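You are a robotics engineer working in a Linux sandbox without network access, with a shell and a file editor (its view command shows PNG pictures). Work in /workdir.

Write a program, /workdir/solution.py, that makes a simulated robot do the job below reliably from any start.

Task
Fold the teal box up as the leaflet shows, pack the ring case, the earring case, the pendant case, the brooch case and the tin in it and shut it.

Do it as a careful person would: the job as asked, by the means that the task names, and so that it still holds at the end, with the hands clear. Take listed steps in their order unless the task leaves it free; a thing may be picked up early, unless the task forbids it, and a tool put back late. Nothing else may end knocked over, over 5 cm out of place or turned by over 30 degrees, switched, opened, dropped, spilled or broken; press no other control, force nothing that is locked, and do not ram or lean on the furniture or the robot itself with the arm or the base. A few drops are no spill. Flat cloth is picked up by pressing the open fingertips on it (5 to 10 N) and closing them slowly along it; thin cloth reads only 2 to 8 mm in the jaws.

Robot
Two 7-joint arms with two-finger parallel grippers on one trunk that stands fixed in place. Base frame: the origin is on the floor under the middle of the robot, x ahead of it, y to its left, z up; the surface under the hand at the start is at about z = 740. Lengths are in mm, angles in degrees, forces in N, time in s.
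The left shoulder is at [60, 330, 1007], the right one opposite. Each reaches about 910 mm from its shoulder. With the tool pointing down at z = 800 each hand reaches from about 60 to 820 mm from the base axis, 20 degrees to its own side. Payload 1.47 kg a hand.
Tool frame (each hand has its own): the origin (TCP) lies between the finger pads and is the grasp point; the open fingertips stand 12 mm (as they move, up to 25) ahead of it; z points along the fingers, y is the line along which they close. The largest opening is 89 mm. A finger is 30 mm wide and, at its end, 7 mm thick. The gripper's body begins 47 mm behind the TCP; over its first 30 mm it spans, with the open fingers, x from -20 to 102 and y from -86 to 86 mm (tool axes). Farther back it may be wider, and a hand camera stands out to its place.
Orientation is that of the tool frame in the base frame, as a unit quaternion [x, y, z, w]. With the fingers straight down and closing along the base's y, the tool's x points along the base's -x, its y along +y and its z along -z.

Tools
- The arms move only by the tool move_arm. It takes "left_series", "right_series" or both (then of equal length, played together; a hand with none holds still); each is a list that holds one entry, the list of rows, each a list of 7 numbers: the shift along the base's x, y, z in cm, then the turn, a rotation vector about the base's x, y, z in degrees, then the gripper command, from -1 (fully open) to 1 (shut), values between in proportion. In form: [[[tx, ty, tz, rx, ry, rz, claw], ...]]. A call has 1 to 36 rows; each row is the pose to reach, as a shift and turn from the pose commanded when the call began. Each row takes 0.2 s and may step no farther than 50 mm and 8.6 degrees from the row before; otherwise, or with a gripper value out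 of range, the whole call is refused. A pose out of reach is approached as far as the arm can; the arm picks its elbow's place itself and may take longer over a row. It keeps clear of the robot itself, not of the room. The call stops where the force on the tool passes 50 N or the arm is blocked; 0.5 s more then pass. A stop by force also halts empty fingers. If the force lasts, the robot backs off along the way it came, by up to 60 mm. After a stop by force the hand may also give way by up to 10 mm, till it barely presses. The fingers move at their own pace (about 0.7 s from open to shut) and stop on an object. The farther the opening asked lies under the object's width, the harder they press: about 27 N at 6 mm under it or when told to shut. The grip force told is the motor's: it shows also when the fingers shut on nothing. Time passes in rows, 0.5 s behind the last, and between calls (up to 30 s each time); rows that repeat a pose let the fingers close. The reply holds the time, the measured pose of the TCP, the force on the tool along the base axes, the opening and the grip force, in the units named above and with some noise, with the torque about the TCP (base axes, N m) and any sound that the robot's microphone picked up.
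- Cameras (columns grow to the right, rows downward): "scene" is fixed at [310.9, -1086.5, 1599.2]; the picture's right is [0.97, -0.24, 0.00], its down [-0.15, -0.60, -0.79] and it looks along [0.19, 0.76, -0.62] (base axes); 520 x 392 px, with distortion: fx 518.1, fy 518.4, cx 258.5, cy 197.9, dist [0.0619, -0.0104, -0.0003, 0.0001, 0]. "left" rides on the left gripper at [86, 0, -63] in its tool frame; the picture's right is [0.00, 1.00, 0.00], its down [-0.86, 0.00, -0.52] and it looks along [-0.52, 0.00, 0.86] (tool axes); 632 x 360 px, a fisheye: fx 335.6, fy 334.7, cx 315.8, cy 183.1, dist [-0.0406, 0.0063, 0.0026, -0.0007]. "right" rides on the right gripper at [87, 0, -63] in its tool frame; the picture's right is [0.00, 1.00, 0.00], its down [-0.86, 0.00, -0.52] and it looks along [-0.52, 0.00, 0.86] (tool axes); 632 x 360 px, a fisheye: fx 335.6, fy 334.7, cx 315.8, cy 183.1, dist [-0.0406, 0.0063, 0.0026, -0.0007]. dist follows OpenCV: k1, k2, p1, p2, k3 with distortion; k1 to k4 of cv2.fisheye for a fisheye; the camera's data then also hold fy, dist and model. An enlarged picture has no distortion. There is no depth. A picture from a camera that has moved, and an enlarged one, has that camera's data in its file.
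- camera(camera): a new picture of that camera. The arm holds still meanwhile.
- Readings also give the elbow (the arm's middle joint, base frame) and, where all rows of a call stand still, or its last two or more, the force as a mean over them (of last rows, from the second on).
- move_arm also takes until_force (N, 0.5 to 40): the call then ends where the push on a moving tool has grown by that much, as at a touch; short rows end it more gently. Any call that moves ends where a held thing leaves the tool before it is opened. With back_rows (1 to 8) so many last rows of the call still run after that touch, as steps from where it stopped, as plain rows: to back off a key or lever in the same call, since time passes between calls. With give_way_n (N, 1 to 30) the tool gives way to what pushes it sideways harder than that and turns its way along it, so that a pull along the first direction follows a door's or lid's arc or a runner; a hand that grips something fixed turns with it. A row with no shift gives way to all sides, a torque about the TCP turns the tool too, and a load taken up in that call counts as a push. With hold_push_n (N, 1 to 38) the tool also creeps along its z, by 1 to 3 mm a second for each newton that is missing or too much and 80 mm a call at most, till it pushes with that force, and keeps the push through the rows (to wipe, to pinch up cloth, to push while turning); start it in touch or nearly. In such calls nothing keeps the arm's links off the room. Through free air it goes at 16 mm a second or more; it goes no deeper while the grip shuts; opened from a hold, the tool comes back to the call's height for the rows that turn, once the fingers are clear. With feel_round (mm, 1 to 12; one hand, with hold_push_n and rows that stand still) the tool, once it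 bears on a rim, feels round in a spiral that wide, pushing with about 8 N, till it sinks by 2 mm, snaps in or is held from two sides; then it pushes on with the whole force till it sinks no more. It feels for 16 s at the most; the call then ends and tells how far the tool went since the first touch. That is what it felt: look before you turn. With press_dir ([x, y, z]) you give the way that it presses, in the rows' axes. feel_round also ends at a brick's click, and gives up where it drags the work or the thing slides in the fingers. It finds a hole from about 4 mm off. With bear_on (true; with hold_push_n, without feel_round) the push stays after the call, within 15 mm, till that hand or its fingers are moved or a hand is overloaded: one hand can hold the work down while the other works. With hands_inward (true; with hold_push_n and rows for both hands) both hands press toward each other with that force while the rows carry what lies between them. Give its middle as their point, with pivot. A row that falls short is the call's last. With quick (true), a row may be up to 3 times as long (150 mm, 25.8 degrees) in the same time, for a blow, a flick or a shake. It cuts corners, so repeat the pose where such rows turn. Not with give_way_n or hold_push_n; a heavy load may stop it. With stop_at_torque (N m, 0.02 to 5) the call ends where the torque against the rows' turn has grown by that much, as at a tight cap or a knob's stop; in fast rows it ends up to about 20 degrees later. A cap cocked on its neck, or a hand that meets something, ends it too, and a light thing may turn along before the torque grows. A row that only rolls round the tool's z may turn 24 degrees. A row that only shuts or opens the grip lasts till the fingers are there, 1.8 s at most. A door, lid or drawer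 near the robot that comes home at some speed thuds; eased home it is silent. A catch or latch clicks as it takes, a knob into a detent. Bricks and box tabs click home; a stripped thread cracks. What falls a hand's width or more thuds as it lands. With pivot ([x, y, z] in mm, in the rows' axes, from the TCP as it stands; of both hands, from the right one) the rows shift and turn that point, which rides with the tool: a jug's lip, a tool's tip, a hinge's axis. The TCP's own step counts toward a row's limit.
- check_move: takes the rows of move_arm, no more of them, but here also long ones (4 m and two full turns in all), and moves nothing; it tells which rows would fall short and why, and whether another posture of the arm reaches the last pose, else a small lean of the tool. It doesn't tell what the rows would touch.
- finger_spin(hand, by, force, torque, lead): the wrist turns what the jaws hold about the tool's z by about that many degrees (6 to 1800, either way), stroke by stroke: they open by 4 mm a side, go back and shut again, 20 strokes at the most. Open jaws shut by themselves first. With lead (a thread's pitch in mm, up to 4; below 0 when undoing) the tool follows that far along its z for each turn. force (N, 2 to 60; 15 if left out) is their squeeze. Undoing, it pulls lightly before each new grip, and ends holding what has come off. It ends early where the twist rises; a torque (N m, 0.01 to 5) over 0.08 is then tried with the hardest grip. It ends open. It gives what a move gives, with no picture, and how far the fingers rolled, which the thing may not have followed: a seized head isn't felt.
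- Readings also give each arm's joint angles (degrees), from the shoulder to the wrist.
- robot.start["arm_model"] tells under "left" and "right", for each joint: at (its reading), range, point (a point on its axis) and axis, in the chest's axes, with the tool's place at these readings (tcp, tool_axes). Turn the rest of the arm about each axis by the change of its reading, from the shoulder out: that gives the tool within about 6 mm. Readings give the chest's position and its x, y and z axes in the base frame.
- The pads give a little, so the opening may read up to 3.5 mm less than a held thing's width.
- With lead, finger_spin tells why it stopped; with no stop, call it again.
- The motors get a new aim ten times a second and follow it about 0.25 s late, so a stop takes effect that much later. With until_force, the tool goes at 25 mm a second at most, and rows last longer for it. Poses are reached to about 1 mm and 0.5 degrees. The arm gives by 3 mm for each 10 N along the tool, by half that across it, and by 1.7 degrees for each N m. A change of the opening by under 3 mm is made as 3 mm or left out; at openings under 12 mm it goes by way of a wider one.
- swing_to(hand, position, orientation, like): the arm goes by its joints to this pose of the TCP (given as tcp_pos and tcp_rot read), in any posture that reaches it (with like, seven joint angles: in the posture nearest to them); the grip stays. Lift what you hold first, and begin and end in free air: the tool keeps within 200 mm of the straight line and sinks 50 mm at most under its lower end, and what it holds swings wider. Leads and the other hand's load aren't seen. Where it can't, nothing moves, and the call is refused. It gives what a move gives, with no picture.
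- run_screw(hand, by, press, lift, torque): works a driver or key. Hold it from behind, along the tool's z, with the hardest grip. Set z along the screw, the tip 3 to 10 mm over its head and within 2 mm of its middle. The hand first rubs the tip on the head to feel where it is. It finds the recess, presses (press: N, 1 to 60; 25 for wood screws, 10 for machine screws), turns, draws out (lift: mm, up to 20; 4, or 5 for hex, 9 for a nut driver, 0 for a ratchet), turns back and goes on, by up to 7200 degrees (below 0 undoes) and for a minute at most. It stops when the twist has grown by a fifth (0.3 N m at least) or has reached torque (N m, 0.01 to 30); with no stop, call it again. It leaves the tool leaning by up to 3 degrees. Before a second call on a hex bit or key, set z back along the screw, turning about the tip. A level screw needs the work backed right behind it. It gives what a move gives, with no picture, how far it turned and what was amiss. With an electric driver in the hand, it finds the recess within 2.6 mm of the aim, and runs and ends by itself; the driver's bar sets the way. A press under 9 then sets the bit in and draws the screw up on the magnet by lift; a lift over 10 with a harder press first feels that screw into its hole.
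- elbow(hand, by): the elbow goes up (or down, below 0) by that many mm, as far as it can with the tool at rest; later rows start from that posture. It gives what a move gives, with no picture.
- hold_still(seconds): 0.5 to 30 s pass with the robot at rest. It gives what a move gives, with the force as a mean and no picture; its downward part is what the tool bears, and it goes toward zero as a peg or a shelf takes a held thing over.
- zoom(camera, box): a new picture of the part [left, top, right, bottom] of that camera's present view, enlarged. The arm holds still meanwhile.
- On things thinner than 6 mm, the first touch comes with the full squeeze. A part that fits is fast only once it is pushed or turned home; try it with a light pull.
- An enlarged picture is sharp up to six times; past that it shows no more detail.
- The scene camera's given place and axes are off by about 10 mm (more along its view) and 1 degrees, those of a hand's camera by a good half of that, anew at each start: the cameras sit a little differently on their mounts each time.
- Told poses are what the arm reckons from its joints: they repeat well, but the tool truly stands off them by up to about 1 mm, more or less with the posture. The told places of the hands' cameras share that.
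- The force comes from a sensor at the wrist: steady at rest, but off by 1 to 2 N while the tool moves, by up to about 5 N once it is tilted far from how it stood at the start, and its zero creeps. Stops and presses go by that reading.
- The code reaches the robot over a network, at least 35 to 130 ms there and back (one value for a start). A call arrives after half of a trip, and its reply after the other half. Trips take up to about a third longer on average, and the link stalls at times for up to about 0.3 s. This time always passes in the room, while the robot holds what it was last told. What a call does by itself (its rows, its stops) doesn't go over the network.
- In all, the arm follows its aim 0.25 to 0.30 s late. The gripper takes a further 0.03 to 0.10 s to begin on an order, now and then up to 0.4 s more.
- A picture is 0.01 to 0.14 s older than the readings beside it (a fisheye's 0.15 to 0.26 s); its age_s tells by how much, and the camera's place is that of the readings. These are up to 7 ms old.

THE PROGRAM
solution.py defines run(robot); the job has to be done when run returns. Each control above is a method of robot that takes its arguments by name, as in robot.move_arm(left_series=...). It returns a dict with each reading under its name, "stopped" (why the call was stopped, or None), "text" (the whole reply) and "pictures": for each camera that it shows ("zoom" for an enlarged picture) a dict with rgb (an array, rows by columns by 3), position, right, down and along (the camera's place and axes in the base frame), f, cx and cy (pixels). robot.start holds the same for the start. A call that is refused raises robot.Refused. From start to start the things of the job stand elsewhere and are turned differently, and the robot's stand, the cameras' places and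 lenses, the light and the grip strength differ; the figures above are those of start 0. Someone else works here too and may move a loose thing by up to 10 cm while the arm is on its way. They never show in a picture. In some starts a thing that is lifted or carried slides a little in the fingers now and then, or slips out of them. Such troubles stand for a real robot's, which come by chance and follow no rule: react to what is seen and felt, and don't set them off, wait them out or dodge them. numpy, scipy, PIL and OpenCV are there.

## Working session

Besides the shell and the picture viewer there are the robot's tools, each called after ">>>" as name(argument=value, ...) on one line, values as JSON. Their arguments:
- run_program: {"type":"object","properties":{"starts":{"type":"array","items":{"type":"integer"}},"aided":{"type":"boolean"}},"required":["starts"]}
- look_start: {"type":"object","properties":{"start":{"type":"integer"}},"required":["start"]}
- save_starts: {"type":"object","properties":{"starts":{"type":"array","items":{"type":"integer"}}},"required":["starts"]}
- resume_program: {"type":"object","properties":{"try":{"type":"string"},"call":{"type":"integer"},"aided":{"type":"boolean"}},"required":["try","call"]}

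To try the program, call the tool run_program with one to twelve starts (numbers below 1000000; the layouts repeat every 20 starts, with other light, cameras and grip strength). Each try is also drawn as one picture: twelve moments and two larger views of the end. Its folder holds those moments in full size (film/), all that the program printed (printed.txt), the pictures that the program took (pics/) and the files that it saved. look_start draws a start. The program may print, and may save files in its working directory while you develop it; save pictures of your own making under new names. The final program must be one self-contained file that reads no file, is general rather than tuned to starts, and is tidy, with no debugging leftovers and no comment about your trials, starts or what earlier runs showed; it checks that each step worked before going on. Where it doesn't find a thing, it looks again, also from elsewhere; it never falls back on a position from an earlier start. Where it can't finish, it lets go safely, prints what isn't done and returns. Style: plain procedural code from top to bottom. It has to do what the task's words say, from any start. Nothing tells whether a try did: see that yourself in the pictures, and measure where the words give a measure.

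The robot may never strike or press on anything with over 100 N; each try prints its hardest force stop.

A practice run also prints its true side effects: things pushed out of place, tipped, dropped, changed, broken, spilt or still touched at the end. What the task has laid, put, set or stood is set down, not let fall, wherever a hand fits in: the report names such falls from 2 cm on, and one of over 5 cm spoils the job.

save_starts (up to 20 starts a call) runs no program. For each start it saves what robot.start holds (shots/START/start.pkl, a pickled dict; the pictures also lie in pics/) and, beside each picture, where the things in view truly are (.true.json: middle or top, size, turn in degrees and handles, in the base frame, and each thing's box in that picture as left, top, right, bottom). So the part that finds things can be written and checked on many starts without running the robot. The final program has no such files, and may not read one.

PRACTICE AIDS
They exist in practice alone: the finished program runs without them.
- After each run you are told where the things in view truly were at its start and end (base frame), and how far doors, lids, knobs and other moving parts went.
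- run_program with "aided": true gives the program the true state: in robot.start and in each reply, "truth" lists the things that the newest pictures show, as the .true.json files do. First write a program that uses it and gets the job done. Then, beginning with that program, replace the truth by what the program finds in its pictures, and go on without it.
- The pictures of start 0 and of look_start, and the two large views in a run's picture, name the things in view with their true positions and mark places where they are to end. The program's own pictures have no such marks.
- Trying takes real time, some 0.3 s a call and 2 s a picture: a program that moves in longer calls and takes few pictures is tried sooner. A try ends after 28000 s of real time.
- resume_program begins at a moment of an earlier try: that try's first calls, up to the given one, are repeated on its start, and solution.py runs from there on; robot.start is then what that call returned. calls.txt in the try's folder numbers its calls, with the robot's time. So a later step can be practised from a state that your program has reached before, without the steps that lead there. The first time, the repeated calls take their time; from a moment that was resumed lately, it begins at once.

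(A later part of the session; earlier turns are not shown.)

```bash
cd /workdir; dev/L 048 170 | sed 's/(array.*//; s/ffe=90 fbe=77//; s/nfe=90 nbe=77//' | paste - - | cut -c1-200
```

```text
=== 048_start1	MARK lock_front  call 281 t 463.8 [18, 16, -6, 134, 4, 29, 1] [40, 32, 8, 115, 12, 18, 136]
press [41.  77.9 29.3] 14.4 [ 0.2 -2.5  2.4] [-0.1, 0.06, -0.03]	      T  fw=90 wt=50 iw=121 fs=88  ns=88  
press [41.4 78.2 26.9] 14.4 [ 0.2 -2.5  2.3] [-0.1, -0.02, -0.02]	      T  fw=90 wt=51 iw=121 fs=88  ns=88  
press [41.7 79.7 23.9] 14.4 [ 0.2 -2.9  2.3] [-0.11, -0.02, -0.01]	      T  fw=90 wt=53 iw=121 fs=88  ns=88  
press [42.1 80.  22.2] 14.4 [ 0.  -2.6  1.8] [-0.12, 0.02, -0.04]	      T  fw=90 wt=54 iw=121 fs=88  ns=88  
press [42.1 80.5 21.2] 14.4 [-0.5 -3.5  5.5] [-0.02, 0.09, 0.06]	      T  fw=90 wt=55 iw=121 fs=88  ns=88  
press [42.1 80.6 20.6] 14.4 [-2.2 -3.9 11.2] [0.01, 0.36, 0.06]	      T  fw=90 wt=56 iw=120 fs=88  ns=88  
press [41.8 80.7 20.1] 14.1 [-0.8 -3.6 14.8] [0.08, 0.55, 0.1]	      T  fw=90 wt=57 iw=119 fs=88  ns=88  
press [41.9 80.8 19.4] 14.1 [-2.  -3.6 19.3] [0.11, 0.67, 0.11]	      T  fw=90 wt=62 iw=114 fs=88  ns=88  
press [42.  80.7 18.8] 14.1 [ 0.3 -3.4 20.8] [0.12, 0.88, 0.08]	      T  fw=90 wt=70 iw=107 fs=88  ns=88  
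press [41.9 80.8 18.4] 14.1 [-1.2 -3.1 26.2] [0.12, 1.06, 0.07]	      T  fw=90 wt=70 iw=107 fs=88  ns=88  
press [41.8 80.8 18.2] 14.1 [-1.4 -3.9 32.4] [0.18, 1.34, 0.1]	      T  fw=90 wt=70 iw=107 fs=88  ns=88  
press [41.6 80.7 17.8] 14.1 [-1.1 -4.6 36.7] [0.26, 1.5, 0.16]	      T  fw=90 wt=70 iw=107 fs=88  ns=88  
      T  fw=90 wt=60 iw=114 fs=88  ns=88  	Traceback (most recent call last):
  File "solution.py", line 1084, in run	    resumed()
    ~~~~~~~^^	  File "solution.py", line 1094, in resumed
    lock_front()	    ~~~~~~~~~~^^
  File "solution.py", line 1072, in g	    mark(f.__name__+' '+' '.join(x for x in a if isinstance(x,str))); return f(*a,**k)
                                                                             ~^^^^^^^^	  File "solution.py", line 834, in lock_front
    raise Failed("the inner wall's tabs did not click into the floor")	<run_path>.Failed: the inner wall's tabs did not click into the floor
	MARK end call 308 t 484.8 [12, 15, 0, 132, 0, 32, 3] [40, 32, 9, 115, 12, 18, 136]
```

```bash
cd /workdir && ls src dev runs | head -100 && wc -l src/* && cat src/a_core.py src/b_box.py
```

```text
dev:
B
L
e1.py
e10.py
e11.py
e12.py
e13.py
e14.py
e15.py
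e16.py
e17.py
e18.py
e19.py
e2.py
e20.py
e21.py
e22.py
e23.py
e24.py
e25.py
e26.py
e3.py
e4.py
e5.py
e6.py
e7.py
e8.py
e9.py
hook.py
lay.py
lib0.py
lib1.py
lib2.py
lib3.py
lib4.py
lib5.py
lib6.py
lib7.py
m.py
reach.py
rec.py
rect.py
s1.py
top.py
tv.py
undef.py

runs:
002_start7
004_start0
005_start0
006_start0
007_start0
008_start0
009_start0
010_start0
011_start0
012_start0
013_start0
014_start0
015_start0
016_start0
017_start0
018_start0
019_start0
020_start0
021_start0
022_start0
023_start0
024_start0
025_start0
026_start0
027_start0
028_start0
029_start0
030_start0
031_start0
032_start0
033_start0
034_start0
035_start0
036_start0
037_start0
038_start0
039_start1
039_start12
039_start16
039_start18
039_start2
039_start5
040_start0
040_start3
040_start4
040_start6
040_start7
040_start8
040_start9
041_start10
041_start11
  181 src/a_core.py
   72 src/b_box.py
  265 src/c_vision.py
  150 src/d_hands.py
  254 src/e_fold.py
   97 src/g_run.py
 1019 total
"""Fold the teal mailer box, pack the four cases and the tin in it, and shut it.

Box frame: the origin lies on the table under the middle of the box's floor, u points
away from the robot, v toward the front wall, z up. The "front" hand is the one on the
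front wall's side, the "back" hand the one on the lid's side.
Lengths are in mm, angles in degrees, forces in N.
"""
import cv2
import numpy as np
from scipy.ndimage import map_coordinates
from scipy.spatial.transform import Rotation
from scipy.stats import siegelslopes

SIDE = {"left": 1, "right": -1}
UP = np.array([0.0, 0.0, 1.0])
TABLE = 740.0
CELL = 4.0                  # size of a cell in maps of the table
CELLS = np.stack(np.meshgrid(np.arange(100, 1000, CELL), np.arange(-700, 700, CELL), TABLE, indexing="ij"), -1)[:, :, 0]
FULL_GAP = 88.9
REACH = (250.0, 685.0)      # span of wrist distances from the shoulder that work well

S = {}                      # what the program knows: aims, readings, the box's pose


class Failed(Exception):
    """A step could not be done."""


# ---------------------------------------------------------------- geometry

def vec(*values):
    return np.array(values, float)


def unit(v):
    return np.asarray(v, float) / np.linalg.norm(v)


def cs(angle):
    return np.cos(np.radians(angle)), np.sin(np.radians(angle))


def heading(angle):
    return vec(*cs(angle), 0)


def bearing(v):
    return np.degrees(np.arctan2(v[1], v[0]))


def wrap(angle):
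    return (angle + 180) % 360 - 180


def turn(rotvec):
    return Rotation.from_rotvec(rotvec, degrees=True).as_matrix()


def frame(z, x):
    """Tool axes with the fingers along z and the camera on the side of x."""
    z = unit(z)
    x = unit(np.asarray(x, float) - z * np.dot(x, z))
    return np.column_stack([x, np.cross(z, x), z])


def shoulder(hand):
    return vec(60, 330 * SIDE[hand], 1007)


def stretch(hand, point, fingers):
    """Distance from the shoulder to the wrist with the fingertips at that point."""
    return np.linalg.norm(point - 272 * fingers - shoulder(hand), axis=-1)


def finger_length(gap):
    """How far the fingertips stand ahead of the TCP at this opening."""
    return np.sqrt(55 ** 2 - (gap / 2 - 8.6) ** 2) - 30


# ---------------------------------------------------------------- moving

def command(name, **arguments):
    reply = getattr(S["robot"], name)(**arguments)
    if "left_tcp_pos" in reply:
        S["reply"] = reply
        S["heard"] += "".join(line for line in reply["text"].splitlines() if "heard" in line)
    return reply


def measured(hand):
    reply = S["reply"]
    return vec(*reply[hand + "_tcp_pos"]), Rotation.from_quat(reply[hand + "_tcp_rot"]).as_matrix()


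def opening(hand):
    return S["reply"][hand + "_finger_gap"]


def raw_force(hand):
    reply = S["reply"]
    return vec(*reply.get(hand + "_mean force", reply[hand + "_contact_force"]))


def rows_along(paths, step):
    """Cut paths of (position, axes, gap) waypoints into rows, equally many for each hand."""
    rows = {hand: [] for hand in paths}
    last = {hand: S["aim"][hand] for hand in paths}
    for waypoints in zip(*paths.values()):
        count, legs = 1, {}
        for hand, waypoint in zip(paths, waypoints):
            p0, R0, gap0 = last[hand]
            p, R, gap = last[hand] = tuple(a if b is None else b for a, b in zip(last[hand], waypoint))
            spin = Rotation.from_matrix(R @ R0.T).as_rotvec(degrees=True)
            legs[hand] = p0, R0, gap0, p - p0, spin, gap - gap0
            count = max(count, np.linalg.norm(p - p0) / step, np.linalg.norm(spin) / 7, abs(gap - gap0) / 20)
        count = int(np.ceil(count - 1e-6))
        for hand, (p0, R0, gap0, shift, spin, widen) in legs.items():
            for k in np.arange(1, count + 1) / count:
                rows[hand].append((p0 + k * shift, turn(k * spin) @ R0, gap0 + k * widen))
    return {hand: series + series[-1:] * 2 for hand, series in rows.items()}


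def move_hands(paths, step=15, **options):
    """Follow the paths and come to rest. Returns True if the move ran to its end."""
    rows = rows_along(paths, step)
    count = len(next(iter(rows.values())))
    for first in range(0, count, 36):
        series = {}
        for hand in paths:
            p0, R0, _ = S["aim"][hand]
            series[hand + "_series"] = [[
                [*((p - p0) / 10).tolist(), *Rotation.from_matrix(R @ R0.T).as_rotvec(degrees=True).tolist(),
                 float(np.clip(1 - 2 * gap / FULL_GAP, -1, 1))] for p, R, gap in rows[hand][first:first + 36]]]
        reply = command("move_arm", **series, **options)
        short = "out of reach" in reply["text"]
        S["aim"].update({hand: rows[hand][first:first + 36][-1] for hand in paths})
        for hand in SIDE if reply["stopped"] else paths if short else ():
            S["aim"][hand] = (*measured(hand), S["aim"][hand][2])
        if short:
            raise Failed("a pose was out of reach")
        if reply["stopped"]:
            if "passed its limit" in reply["stopped"] or "blocked" in reply["stopped"]:
                raise Failed("the arm ran into something")
            for hand in S["load"].keys() - paths.keys():    # a stop takes the load off a hand that holds the box
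                bear(hand, S["load"][hand])
            return False
    return True


def move(hand, *waypoints, **options):
    return move_hands({hand: waypoints}, **options)


def shift(hand, by, **options):
    return move(hand, (S["aim"][hand][0] + by, None, None), **options)


def set_gap(hand, gap):
    move(hand, (None, None, gap), *[(None, None, None)] * 2)


def tare(hand):
    """With the hand at rest in free air: take its pose as the aim and its force as zero."""
    if np.linalg.norm(measured(hand)[0] - S["aim"][hand][0]) > 1.5:
        S["aim"][hand] = (*measured(hand), S["aim"][hand][2])
    S["zero"][hand] = raw_force(hand)


def swing(hand, position, axes):
    """Go there by the joints, with the elbow up and the wrist's roll inside its range."""
    out = position - 200 * axes[:, 2] - shoulder(hand)
    extra = np.hypot(*out[:2]) - 450
    roll = np.clip(wrap(bearing(axes[:, 0]) - bearing(out)), -170, 170)
    like = [-SIDE[hand] * bearing(out), 0.2 * extra, 0, 115 - 0.22 * extra, 0, 65, SIDE[hand] * roll]
    reply = command("swing_to", hand=hand, position=position.tolist(),
                    orientation=Rotation.from_matrix(axes).as_quat().tolist(), like=[float(q) for q in like])
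    if reply["stopped"]:
        S["aim"][hand] = (*measured(hand), S["aim"][hand][2])
        raise Failed("the arm ran into something")
    S["aim"][hand] = (position, axes, S["aim"][hand][2])

# ---------------------------------------------------------------- the box

CARD = 3.0
WALL = 58.0                 # height of the walls, between creases
LID_HINGE = -139.6          # v of the creases behind the floor, with the blank flat
FLAP_HINGE = -292.7


def both_sides(half):
    return half + [(-u, v) for u, v in half[::-1]]


# name: (the panel it hangs on, way from its crease to its free edge, outline starting on the crease)
PANELS = {
    "floor": (None, (0, 0), both_sides([(101.5, -81.5), (101.5, 81.5)])),
    "front wall": ("floor", (0, 1), both_sides([(101.5, 81.5), (101.5, 139.8)])),
    "wall top": ("front wall", (0, 1), both_sides([(98, 139.8), (98, 146.5)])),
    "inner wall": ("wall top", (0, 1), both_sides([(98, 146.5), (95, 203.5), (73, 203.5), (71, 206), (39, 206), (37, 203.5)])),
    "back wall": ("floor", (0, -1), both_sides([(101.5, -81.5), (101.5, LID_HINGE)])),
    "lid": ("back wall", (0, -1), both_sides([(97, LID_HINGE), (97, FLAP_HINGE)])),
    "flap": ("lid", (0, -1), both_sides([(92, FLAP_HINGE), (80.5, -342.5)])),
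}
ENDS = {"far": 1, "near": -1}
for end, su in ENDS.items():
    PANELS[end + " side"] = ("floor", (su, 0), [
        (su * 101.5, -78.3), (su * 159.3, -78.3), (su * 159.3, 78.3), (su * 101.5, 78.3)])
    for wall, sv in (("front", 1), ("back", -1)):
        PANELS[f"{end} {wall} ear"] = (end + " side", (0, sv), [(su * u, sv * v) for u, v in (
            (104.5, 78.3), (157.5, 78.3), (157.5, 118), (148, 138), (104.5, 138))])
    PANELS[end + " wing"] = ("lid", (su, 0), [(su * u, v) for u, v in (
        (97, -146.5), (105, -147.5), (118, -157.5), (130, -169.5), (139, -184.5), (147, -201.5), (147, -267), (97, -285))])


def panel_frames(angles):
    """For each panel the turn and shift that take it from the flat blank to its folded place."""
    frames = {"floor": (np.eye(3), np.zeros(3))}
    for name, (parent, out, outline) in list(PANELS.items())[1:]:
        R, shift_ = frames[parent]
        hinge = vec(*outline[0], CARD / 2)
        fold = turn(angles[name] * vec(out[1], -out[0], 0))
        frames[name] = R @ fold, R @ (hinge - fold @ hinge) + shift_
    return frames


def rim(outline, spacing):
    """Points along an outline, in the middle of the card's thickness."""
    corners = np.array([(u, v, CARD / 2) for u, v in outline])
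    return np.vstack([np.linspace(a, b, int(np.linalg.norm(b - a) / spacing) + 1, endpoint=False)
                      for a, b in zip(corners, np.roll(corners, -1, axis=0))])


RIMS = {name: rim(outline, 7) for name, (_, _, outline) in PANELS.items()}


def box_axes(yaw):
    return np.column_stack([heading(yaw), heading(yaw + 90 * S["mirror"]), UP])


def to_base(point, pose=None):
    x, y, yaw = S["box"] if pose is None else pose
    return np.asarray(point, float) @ box_axes(yaw).T + (x, y, TABLE)


def to_box(point):
    return (point - vec(*S["box"][:2], TABLE)) @ box_axes(S["box"][2])


def along(direction):
    """A direction of the box frame in the base frame."""
    return box_axes(S["box"][2]) @ direction
```

```bash
cd /workdir && cat src/d_hands.py src/e_fold.py src/g_run.py
```

```text
# ---------------------------------------------------------------- hands at the box
# An attitude is the way that the fingers point and the side that the camera is on, both in the box frame.

U, V = vec(1, 0, 0), vec(0, 1, 0)
GIVE = vec(0.6, 0.6, 0.35)      # how far the arm gives for each newton
HOVER = 115                     # height of the fingertips that clears the walls


def leaning(u, v, camera):
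    return vec(u, v, -1), camera


def at(point, attitude, gap=0):
    """The waypoint that puts the fingertips at this point of the box frame."""
    axes = frame(along(attitude[0]), along(attitude[1]))
    return to_base(point) - finger_length(gap) * axes[:, 2], axes, gap


def tip(hand):
    position, axes = measured(hand)
    return to_box(position + finger_length(opening(hand)) * axes[:, 2])


def force(hand):
    return (raw_force(hand) - S["zero"][hand]) @ box_axes(S["box"][2])


def nudge(hand, by, **options):
    return shift(hand, along(by), **options)


def wrist_roll(hand, position, axes):
    """Bearing of the wrist from the shoulder, and of the camera from that line."""
    out = bearing((position - 200 * axes[:, 2] - shoulder(hand)).T)
    return out, wrap(bearing(axes[:, 0]) - out)


def travel(hand, waypoint):
    """Go up, across and down to a place in free air, with the wrist rolling inside its range."""
    (p0, R0, _), (p1, R1, gap) = S["aim"][hand], waypoint
    top = max(p0[2], p1[2], TABLE + HOVER + 25)
    spin = sum(wrist_roll(hand, p1, R1)) - sum(wrist_roll(hand, p0, R0))
    halfway = frame(R0[:, 2] + R1[:, 2], heading(bearing(R0[:, 0]) + spin / 2))
    move(hand, (vec(*p0[:2], top), R0, None), (vec(*(p0 + p1)[:2] / 2, top), halfway, gap),
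         (vec(*p1[:2], top), R1, gap), waypoint, step=35)
    tare(hand)


def lower(hand, waypoint, limit=7):
    """Go down where nothing should be in the way."""
    if not move(hand, waypoint, step=5, until_force=limit):
        raise Failed("the fingers met something on their way down")
    tare(hand)


def bear(hand, wanted, tries=4):
    """Push until the card pushes back with this force."""
    for _ in range(tries):
        missing = wanted - force(hand)
        if abs(missing).max() < 3:
            return
        nudge(hand, -missing * GIVE - 2 * UP * (force(hand)[2] < 1))


def let_go(hand):
    """Take the load off, and lift the fingertips clear of the walls."""
    position, axes = measured(hand)
    S["load"].pop(hand, None)
    move(hand, (position + 2 * UP, axes, None), (None, None, None), (None, None, None),
         (position + max(HOVER - tip(hand)[2], 10) * UP, axes, None))
    tare(hand)


def hold(hand, spot, attitude, preload=(0, 0), load=33):
    """Press the card to the table at this spot, braced the way that the other hand will push."""
    for _ in range(3):
        travel(hand, at((*spot, HOVER), attitude))
        locate()
        low = CARD + abs(S["aim"][hand][1][2, :2]) @ (15, 7)
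        move(hand, at((*spot, HOVER), attitude), at((*spot, 80), attitude))
        if move(hand, at((*spot, low + 2), attitude), step=5, until_force=7):
            tare(hand)
            for share, tries in ((0.15, 2), (0.45, 1), (0.75, 1), (1, 3)):
                bear(hand, share * vec(*preload, load), tries)
            locate()
            if np.linalg.norm(tip(hand)[:2] - spot) < 14 and force(hand)[2] > 0.7 * load:
                S["load"][hand] = vec(*preload, load)
                return
        let_go(hand)
    raise Failed("the box could not be held down")


def strain(hand, position, axes):
    """By how much a pose lies outside what the arm does well."""
    distance = stretch(hand, position + 25 * axes[:, 2], axes[:, 2])
    return (np.maximum(REACH[0] - distance, 0) + np.maximum(distance - REACH[1], 0)
            + 3 * np.maximum(abs(wrist_roll(hand, position, axes)[1]) - 160, 0))


def best_place(work):
    """The nearest pose that the box can slide to and where the work (hand, point, attitude, room) can be done."""
    room, inside = (CELL * (distance_to(mask) - distance_to(~mask)) for mask in (S["taken"], ~S["table"]))
    outline = np.vstack([RIMS[name][::3] @ R.T + shift_ for name, (R, shift_) in panel_frames(S["angles"]).items()])
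    span = np.arange(-180, 181, 10.0)
    shifts = vec(*[(x, y, 0) for x in span for y in span])

    def short_of(image, points, wanted):
        return np.maximum(wanted - sample(image, cell_of(points)[..., ::-1]), 0)

    best = (np.inf,)
    for spin in range(-45, 46, 3):
        pose = S["box"] + (0, 0, spin)
        cost = np.linalg.norm(shifts, axis=1) / 20 + abs(spin) / 8
        cost += 8 * (cost > 0) + max(abs(pose[2]) - 20, 0) + 2 * short_of(inside, to_base((0, 0, 0), pose) + shifts, 120)
        for part in (0.25, 0.5, 0.75, 1):
            passing = to_base(outline, S["box"] + (0, 0, part * spin)) + part * shifts[:, None]
            cost += short_of(room, passing, 10).max(axis=1)
        for role, point, attitude, radius in work:
            points = to_base(point, pose) + shifts
            axes = frame(*[box_axes(pose[2]) @ direction for direction in attitude])
            cost += strain(S[role], points - 25 * axes[:, 2], axes) + short_of(room, points, radius)
        best = min(best, (cost.min(), *(pose + shifts[cost.argmin()])))
    return vec(*best[1:])


def slide_box(work):
    """Slide the box, under the fingertips of both hands, to where the work can be done."""
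    for _ in range(3):
        goal = best_place(work)
        if np.allclose(goal, S["box"]):
            return
        hold(S["back"], (0, -170), leaning(0, 0, U - V), load=20)
        hold(S["front"], (0, 10), leaning(0, 0, U + V), load=20)
        start, change = to_base((0, 0, 0)), goal - S["box"]
        steps = [(part * vec(*change[:2], 0), turn(part * change[2] * UP)) for part in np.linspace(0, 1.04, 9)[1:]]
        move_hands({hand: [(start + by + spin @ (position - start), spin @ axes, None) for by, spin in steps]
                    for hand, (position, axes, _) in S["aim"].items()}, step=8)
        S["box"] = goal
        for hand in SIDE:
            let_go(hand)
            stand_back(hand)
        locate()


def stand_back(hand):
    """Take the hand to its own end of the box, from where its camera sees all of it."""
    way = V if hand == S["front"] else -V
    travel(hand, at(150 * way + 150 * UP, leaning(0, 0, way + 0.4 * U)))


# ---------------------------------------------------------------- folding

FRONT_WORK = [("front", (171, 35, 0), leaning(0.07, 0, V), 22), ("back", (-171, -35, 0), leaning(-0.07, 0, -V), 22),
              *[(role, (su * 160, sv * 125, 14), leaning(0.1 * su, -0.3 * sv, sv * V), 22)
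                for su in (1, -1) for role, sv in (("front", 1), ("back", -1))],
              ("front", (0, 215, 0), leaning(0, 0.07, U), 22), ("back", (-60, 77, 65), leaning(0.4, 0, -V), 0),
              ("back", (85, -45, 10), leaning(0.1, 0.2, -V), 0)]
LID_WORK = [("back", (30, -355, 0), leaning(0, -0.07, U), 25), ("back", (30, -400, 0), leaning(0, 1, U), 62),
            ("back", (159, -232, 0), leaning(0.07, 0, -V), 22), ("back", (-159, -232, 0), leaning(-0.07, 0, -V), 22),
            ("front", (55, -215, 0), leaning(0, -0.3, U), 0), ("front", (-55, -215, 0), leaning(0.3, 0, V), 0),
            ("back", (58, 25, 20), leaning(0, 0, U), 0), ("front", (38, -38, 20), leaning(0, 0, V), 0),
            ("front", (0, 88, 32), leaning(0, -1.2, U), 0)]


def ray(out, angle):
    """The direction of a panel that points along out when flat, at this fold angle."""
    return cs(angle)[0] * out + cs(angle)[1] * UP


def half_width(out, attitude):
    """How far the shut fingertips reach from their middle, this way."""
    return 15 if abs(out @ attitude[1]) > 0.5 else 7


def seat(hand, edge, out, attitude, push):
    """Stand the fingertips on the table by a panel's free edge, and press on the edge."""
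    spot = edge + (half_width(out, attitude) + 5) * out
    move(hand, at((*spot[:2], 12), attitude))
    lower(hand, at((*spot[:2], 3), attitude))
    for _ in range(5):
        nudge(hand, -1.2 * UP)
        if force(hand)[2] > 1.5:
            break
    for _ in range(12):
        felt = force(hand)
        if felt @ out > push - 1.5:
            return True
        nudge(hand, -out * np.clip(0.6 * (push - felt @ out), 1, 4) + max(0.25 * (felt[2] - 2), 0) * UP)
    return False


def carry(hand, out, length, first, last, push):
    """Take the edge that the fingertips press on round its crease. Returns whether they still bear on it."""
    start, felt = S["aim"][hand][0], force(hand)
    path = []
    for angle in np.linspace(first, last, 7)[1:]:
        wanted = push * ray(out, angle) - 4 * min(1, (angle - first) / 15) * ray(out, angle + 90)
        path.append((start + along(length * (ray(out, angle) - ray(out, first)) - GIVE * (wanted - felt)), None, None))
    move(hand, *path)
    log('  carry', last, force(hand) @ ray(out, last), -force(hand) @ ray(out, last + 90), tip(hand))
    return np.linalg.norm(force(hand)) > 1.5


def break_crease(hand, hinge, out, length, attitude):
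    """Lift a flat panel by its edge till its crease yields, so that the edge stays off the table."""
    for _ in range(3):
        lifted = seat(hand, hinge + length * out, out, attitude, 15) and carry(hand, out, length, 0, 38, 15)
        position = measured(hand)[0]
        move(hand, (position + along(3 * out), None, None), (position + along(24 * out), None, None), step=7)
        if lifted:
            return
    raise Failed("a panel could not be lifted off the table")


def reach_edge(hand, edge, out, attitude):
    spot = edge + (half_width(out, attitude) + 5) * out
    travel(hand, at(spot + HOVER * UP, attitude))
    lower(hand, at(spot + 20 * UP, attitude))


def lift_panel(hand, name, hinge, out, length, attitude):
    """Raise a panel to 60 degrees."""
    reach_edge(hand, hinge + length * out, out, attitude)
    if S["angles"][name] < 8:
        break_crease(hand, hinge, out, length, attitude)
    if not (seat(hand, hinge + length * out, out, attitude, 6) and carry(hand, out, length, 14, 60, 6)):
        raise Failed("the fingers lost the " + name)


def bend(hand, name, hinge, out, length, attitude, last, limit):
    """Raise a panel and push it over to the last angle, or till it takes that force; then let it spring back."""
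    half = half_width(out, attitude)

    def behind(angle):
        point = (length if angle < 90 else length - 9) * ray(out, angle) + 1.5 * ray(out, angle - 90)
        return at(hinge + point + half * out - 9 * (angle < 90) * UP, attitude)

    lift_panel(hand, name, hinge, out, length, attitude)
    move(hand, *[behind(angle) for angle in np.linspace(68, last - 4, 12)])
    for angle in range(last, last + 22, 3):
        move(hand, behind(angle))
        offset = tip(hand) - hinge - half * out
        log('  over', angle, bearing((offset @ out, offset[2])) % 360 - 2, force(hand))
        if bearing((offset @ out, offset[2])) % 360 - 2 > last - 1.5 or np.linalg.norm(force(hand)) > limit:
            break
    clear = behind(60)[0] + along(15 * out)
    move(hand, *[behind(back) for back in np.linspace(angle, 90, 8)], (clear + 5 * UP, None, None), (clear + 70 * UP, None, None))


def fold_side(hand, end):
    way = V if hand == S["front"] else -V
    out = ENDS[end] * U
    bend(hand, end + " side", 101.5 * out + 35 * way + 1.5 * UP, out, 58, leaning(0.07 * ENDS[end], 0, way), 147, 15)
    S["angles"][end + " side"] = 84
    stand_back(hand)
    locate()


def fold_ear(hand, end, wall):
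    """Sweep an ear round its crease, well into the box, and let it spring back across the wall's place."""
    su, sv = ENDS[end], 1 if wall == "front" else -1
    attitude = leaning(0.1 * su, -0.3 * sv, sv * V)

    def path(*points):
        return [at((su * u, sv * v, 14), attitude) for u, v in points]

    travel(hand, at((su * 163, sv * 124, HOVER), attitude))
    lower(hand, *path((163, 124)))
    move(hand, *path((138, 135), (108, 140), (95, 138), (84, 132), (74, 123), (66, 111), (62, 93), (66, 70), (72, 52)), step=8)
    log('  ear', force(hand))
    back_out = [(64, 78), (60, 108), (56, 128)]
    if wall == "front":
        back_out += [(140, 128), (140, 40), (128, 40), (119, 40), (119, 40), (125, 40), (131, 40), (140, 40)]
    move(hand, *path(*back_out), at((su * back_out[-1][0], sv * back_out[-1][1], HOVER), attitude))
    S["angles"][f"{end} {wall} ear"] = 78


def fold_front():
    """Raise the front wall, roll the inner wall over the ears, and press its tabs into the floor's slots."""
    front, back = S["front"], S["back"]
    u, attitude = 40, leaning(0, 0, U)
    lift_panel(front, "inner wall", vec(u, 145, 1.5), V, 58.5, leaning(0, 0.07, U))
    move(front, *[at((u, v, z), attitude) for v, z in (
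        (182, 51), (164, 70), (142, 89), (117, 99), (90, 102), (65, 99), (53, 96), (44, 91))], step=8)
    log('front up', force(front)); peek()
    for inner, outer, z in ((40, 98, 80), (39, 98, 68), (40, 98, 57), (43, 96, 49), (46, 90, 41), (51, 87, 34),
                            (57, 86, 28), (64, 85, 22), (70, 85, 15), (73, 85, 8)):
        for _ in range(2):
            if move(front, at((u, (inner + outer) / 2, z), attitude, outer - inner), step=6):
                break
        log('roll', inner, z, tip(front), opening(front), force(front)); peek()
    for _ in range(8):
        nudge(front, (0.6 * force(front)[0], 0, -1.5))
        log('sink', tip(front), opening(front), force(front))
        if tip(front)[2] < 4:
            break


def lock_front():
    """Astride the double wall, tilt the hand and press on the wall's top with the palm till the tabs click home."""
    front = S["front"]
    move(front, at((40, 78, 16), leaning(0.2, 0, U), 15), at((40, 78, 30), leaning(0.85, 0, U), 15), step=5)
    S["heard"] = ""
    for _ in range(24):
        felt = force(front)
        nudge(front, (0.6 * felt[0], 0.6 * (felt[1] + 4), -2.5))
        log('press', tip(front), opening(front), force(front), S['reply'][front+'_moment']); peek()
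        if force(front)[2] > 35:
            break
    position = measured(front)[0]
    move(front, (position + 5 * UP, None, None), at((40, tip(front)[1], 15), leaning(0, 0, U), 15), step=5)
    peek()
    if "click" not in S["heard"]:
        raise Failed("the inner wall's tabs did not click into the floor")
    S["angles"].update({name: 90 for name in PANELS if "side" in name or "front" in name or name in ("wall top", "inner wall")})


def tuck_ear(hand, end):
    """Press a back ear against its side, so that it springs back no farther than the back wall's place."""
    su = ENDS[end]
    attitude = leaning(0.1 * su, 0.2, -V)

    def path(*points):
        return [at((su * u, -v, 10), attitude) for u, v in points]

    travel(hand, at((su * 60, -120, HOVER), attitude))
    lower(hand, *path((60, 120)))
    move(hand, *path((60, 93), (64, 70), (72, 52), (78, 46)), step=8)
    for u in range(81, 94, 3):
        move(hand, *path((u, 45)))
        log('  tuck', tip(hand), force(hand))
        if -su * force(hand)[0] > 5:
            break
    move(hand, *path((70, 52), (60, 70), (55, 98)), at((su * 55, -98, HOVER), attitude), step=12)
    S["angles"][end + " back ear"] = 98


def pinch_flap(hand):
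    """Bend a lip on the flap, slip a finger under it and pinch it."""
    hinge, attitude = vec(30, FLAP_HINGE, 1.5), leaning(0, -0.07, U)
    reach_edge(hand, hinge - 50 * V, -V, attitude)
    if S["angles"]["flap"] < 8:
        break_crease(hand, hinge, -V, 50, attitude)

    def lower_finger(depth, z, gap):
        return at(hinge + (0, depth - 48.5, z - 1.5) + gap / 2 * unit(V + UP), leaning(0, 1, U), gap)

    move(hand, (S["aim"][hand][0] + 30 * UP, None, None), lower_finger(-10, 45, 30))
    move(hand, lower_finger(-10, 7, 30), step=5, until_force=6)
    tare(hand)
    move(hand, lower_finger(24, 7, 30), *[lower_finger(24, 11, gap) for gap in (24, 18, 12, 6)],
         lower_finger(24, 13, 0), *[(None, None, None)] * 2, step=10)
    for _ in range(2):
        nudge(hand, force(hand) * GIVE + 0.5 * UP)
    log('pinched', tip(hand), opening(hand), force(hand)); peek()
    S["angles"]["flap"] = 44
    if not 1.5 < opening(hand) < 7:
        raise Failed("the flap was not caught")


def pull_up(hand):
    """Raise the back wall by the flap, with the lid drawn taut, and lay it back again."""
    position, axes, _ = S["aim"][hand]
    crease = vec(tip(hand)[0], FLAP_HINGE, 1.5)
    hinge, grip = vec(crease[0], -81.5, 1.5), axes.T @ (position - to_base(crease))
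    radius, path = hinge[1] - FLAP_HINGE + 2, [(position, axes, None)]
    for angle in (6, 14, 24, 36, 50, 64, 76, 84, 90, 95):
        axes = at(crease, leaning(0, np.tan(np.radians(45 - min(angle, 84) / 2)), U))[1]
        path.append((to_base(hinge + radius * ray(-V, angle)) + axes @ grip, axes, None))
        move(hand, path[-1], step=20)
        log('  pull', angle, radius, -force(hand) @ ray(-V, angle), -force(hand) @ ray(-V, angle + 90), opening(hand))
        if opening(hand) < 1.5:
            raise Failed("the flap slipped out of the fingers")
        radius += np.clip(0.5 * (5 + force(hand) @ ray(-V, angle)), -2, 2)
    peek()
    move(hand, *path[-2::-1], step=20)


def raise_back():
    front, back = S["front"], S["back"]
    hold(front, (0, -200), leaning(0, -0.3, U), (0, 7))
    pinch_flap(back)
    let_go(front)
    hold(front, (-40, 0), leaning(0, -0.15, U), load=28)
    pull_up(back)
    let_go(front)
    hold(front, (-55, -215), leaning(0.3, 0, V), (-7, 0))
    position = measured(back)[0] + along(4 * unit(V + UP))
    move(back, (position, None, 12), *[(None, None, None)] * 3, (position + along(40 * unit(UP - V)), None, None))
    travel(back, at((30, -370, HOVER), leaning(0, 0, U)))
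    S["angles"]["flap"] = 23


def fold_wing(hand, end):
    out = ENDS[end] * U
    bend(hand, end + " wing", 97 * out + (0, -232, 1.5), out, 50, leaning(0.07 * ENDS[end], 0, -V), 171, 8)
    S["angles"][end + " wing"] = 93


def fold_flap(hand):
    bend(hand, "flap", vec(0, FLAP_HINGE, 1.5), -V, 50, leaning(0, -0.07, -V), 125, 12)
    S["angles"]["flap"] = 64


# ---------------------------------------------------------------- the job

def survey():
    """Look over the table from four places with each hand."""
    move_hands({hand: [(vec(*measured(hand)[0][:2], 1090), None, 0)] for hand in SIDE}, step=40)
    for hand, side in SIDE.items():
        swing(hand, vec(400, 330 * side, 1100), frame(-UP, (0, -side, 0)))
    views = []
    for hand, side in SIDE.items():
        views.append(look(hand))
        for x, y, camera in ((330, 130, (-1, -0.3)), (540, 130, (1, 0)), (480, 260, (0, 1))):
            swing(hand, vec(x, y * side, 1080), frame(-UP, (camera[0], camera[1] * side, 0)))
            move(hand, (None, None, None))
            views.append(look(hand))
    return views


def begin():
    views = survey()
    if not find_blank(views):
        raise Failed("the teal box was not found")
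    S["front"], S["back"] = list(SIDE)[::S["mirror"]]
    map_table(views)
    find_items(views, SIZES)
    for hand in SIDE:
        stand_back(hand)


def fold_sides():
    front, back = S["front"], S["back"]
    slide_box(FRONT_WORK)
    hold(back, (-20, -55), leaning(0, 0.3, -V), (-7, 0))
    fold_side(front, "far")
    let_go(back)
    stand_back(back)
    hold(front, (20, 55), leaning(0, -0.3, V), (7, 0))
    fold_side(back, "near")


def fold_ears():
    front, back = S["front"], S["back"]
    for end in ENDS:
        fold_ear(back, end, "back")
    stand_back(back)
    locate()
    let_go(front)
    stand_back(front)
    hold(back, (0, -40), leaning(0, 0.3, -V), (0, -8))
    for end in ENDS:
        fold_ear(front, end, "front")
    stand_back(front)
    locate()


def finish_front():
    front, back = S["front"], S["back"]
    lock_front()
    for end in ENDS:
        tuck_ear(back, end)
    stand_back(back)
    set_gap(front, 25)
    let_go(front)
    stand_back(front)
    locate()
    slide_box(LID_WORK)


def fold_lid():
    front, back = S["front"], S["back"]
    fold_wing(back, "far")
    travel(back, at((0, -370, 150), leaning(0, 0, -V)))
    let_go(front)
    hold(front, (55, -215), leaning(0, -0.3, U), (7, 0))
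    fold_wing(back, "near")
    travel(back, at((0, -370, 150), leaning(0, 0, -V)))
    let_go(front)
    hold(front, (0, -160), leaning(0, -0.3, U), (0, 3))
    fold_flap(back)
    let_go(front)
    for hand in SIDE:
        stand_back(hand)
    locate()


def run(robot):
    S.update(robot=robot, reply=robot.start, zero={}, load={}, heard="", items={}, mount={hand: np.zeros(6) for hand in SIDE},
             angles={name: 0.0 for name in list(PANELS)[1:]})
    S["aim"] = {hand: (*measured(hand), opening(hand)) for hand in SIDE}
    begin()
    fold_sides()
    fold_ears()
    fold_front()
    finish_front()
    raise_back()
    fold_lid()
```

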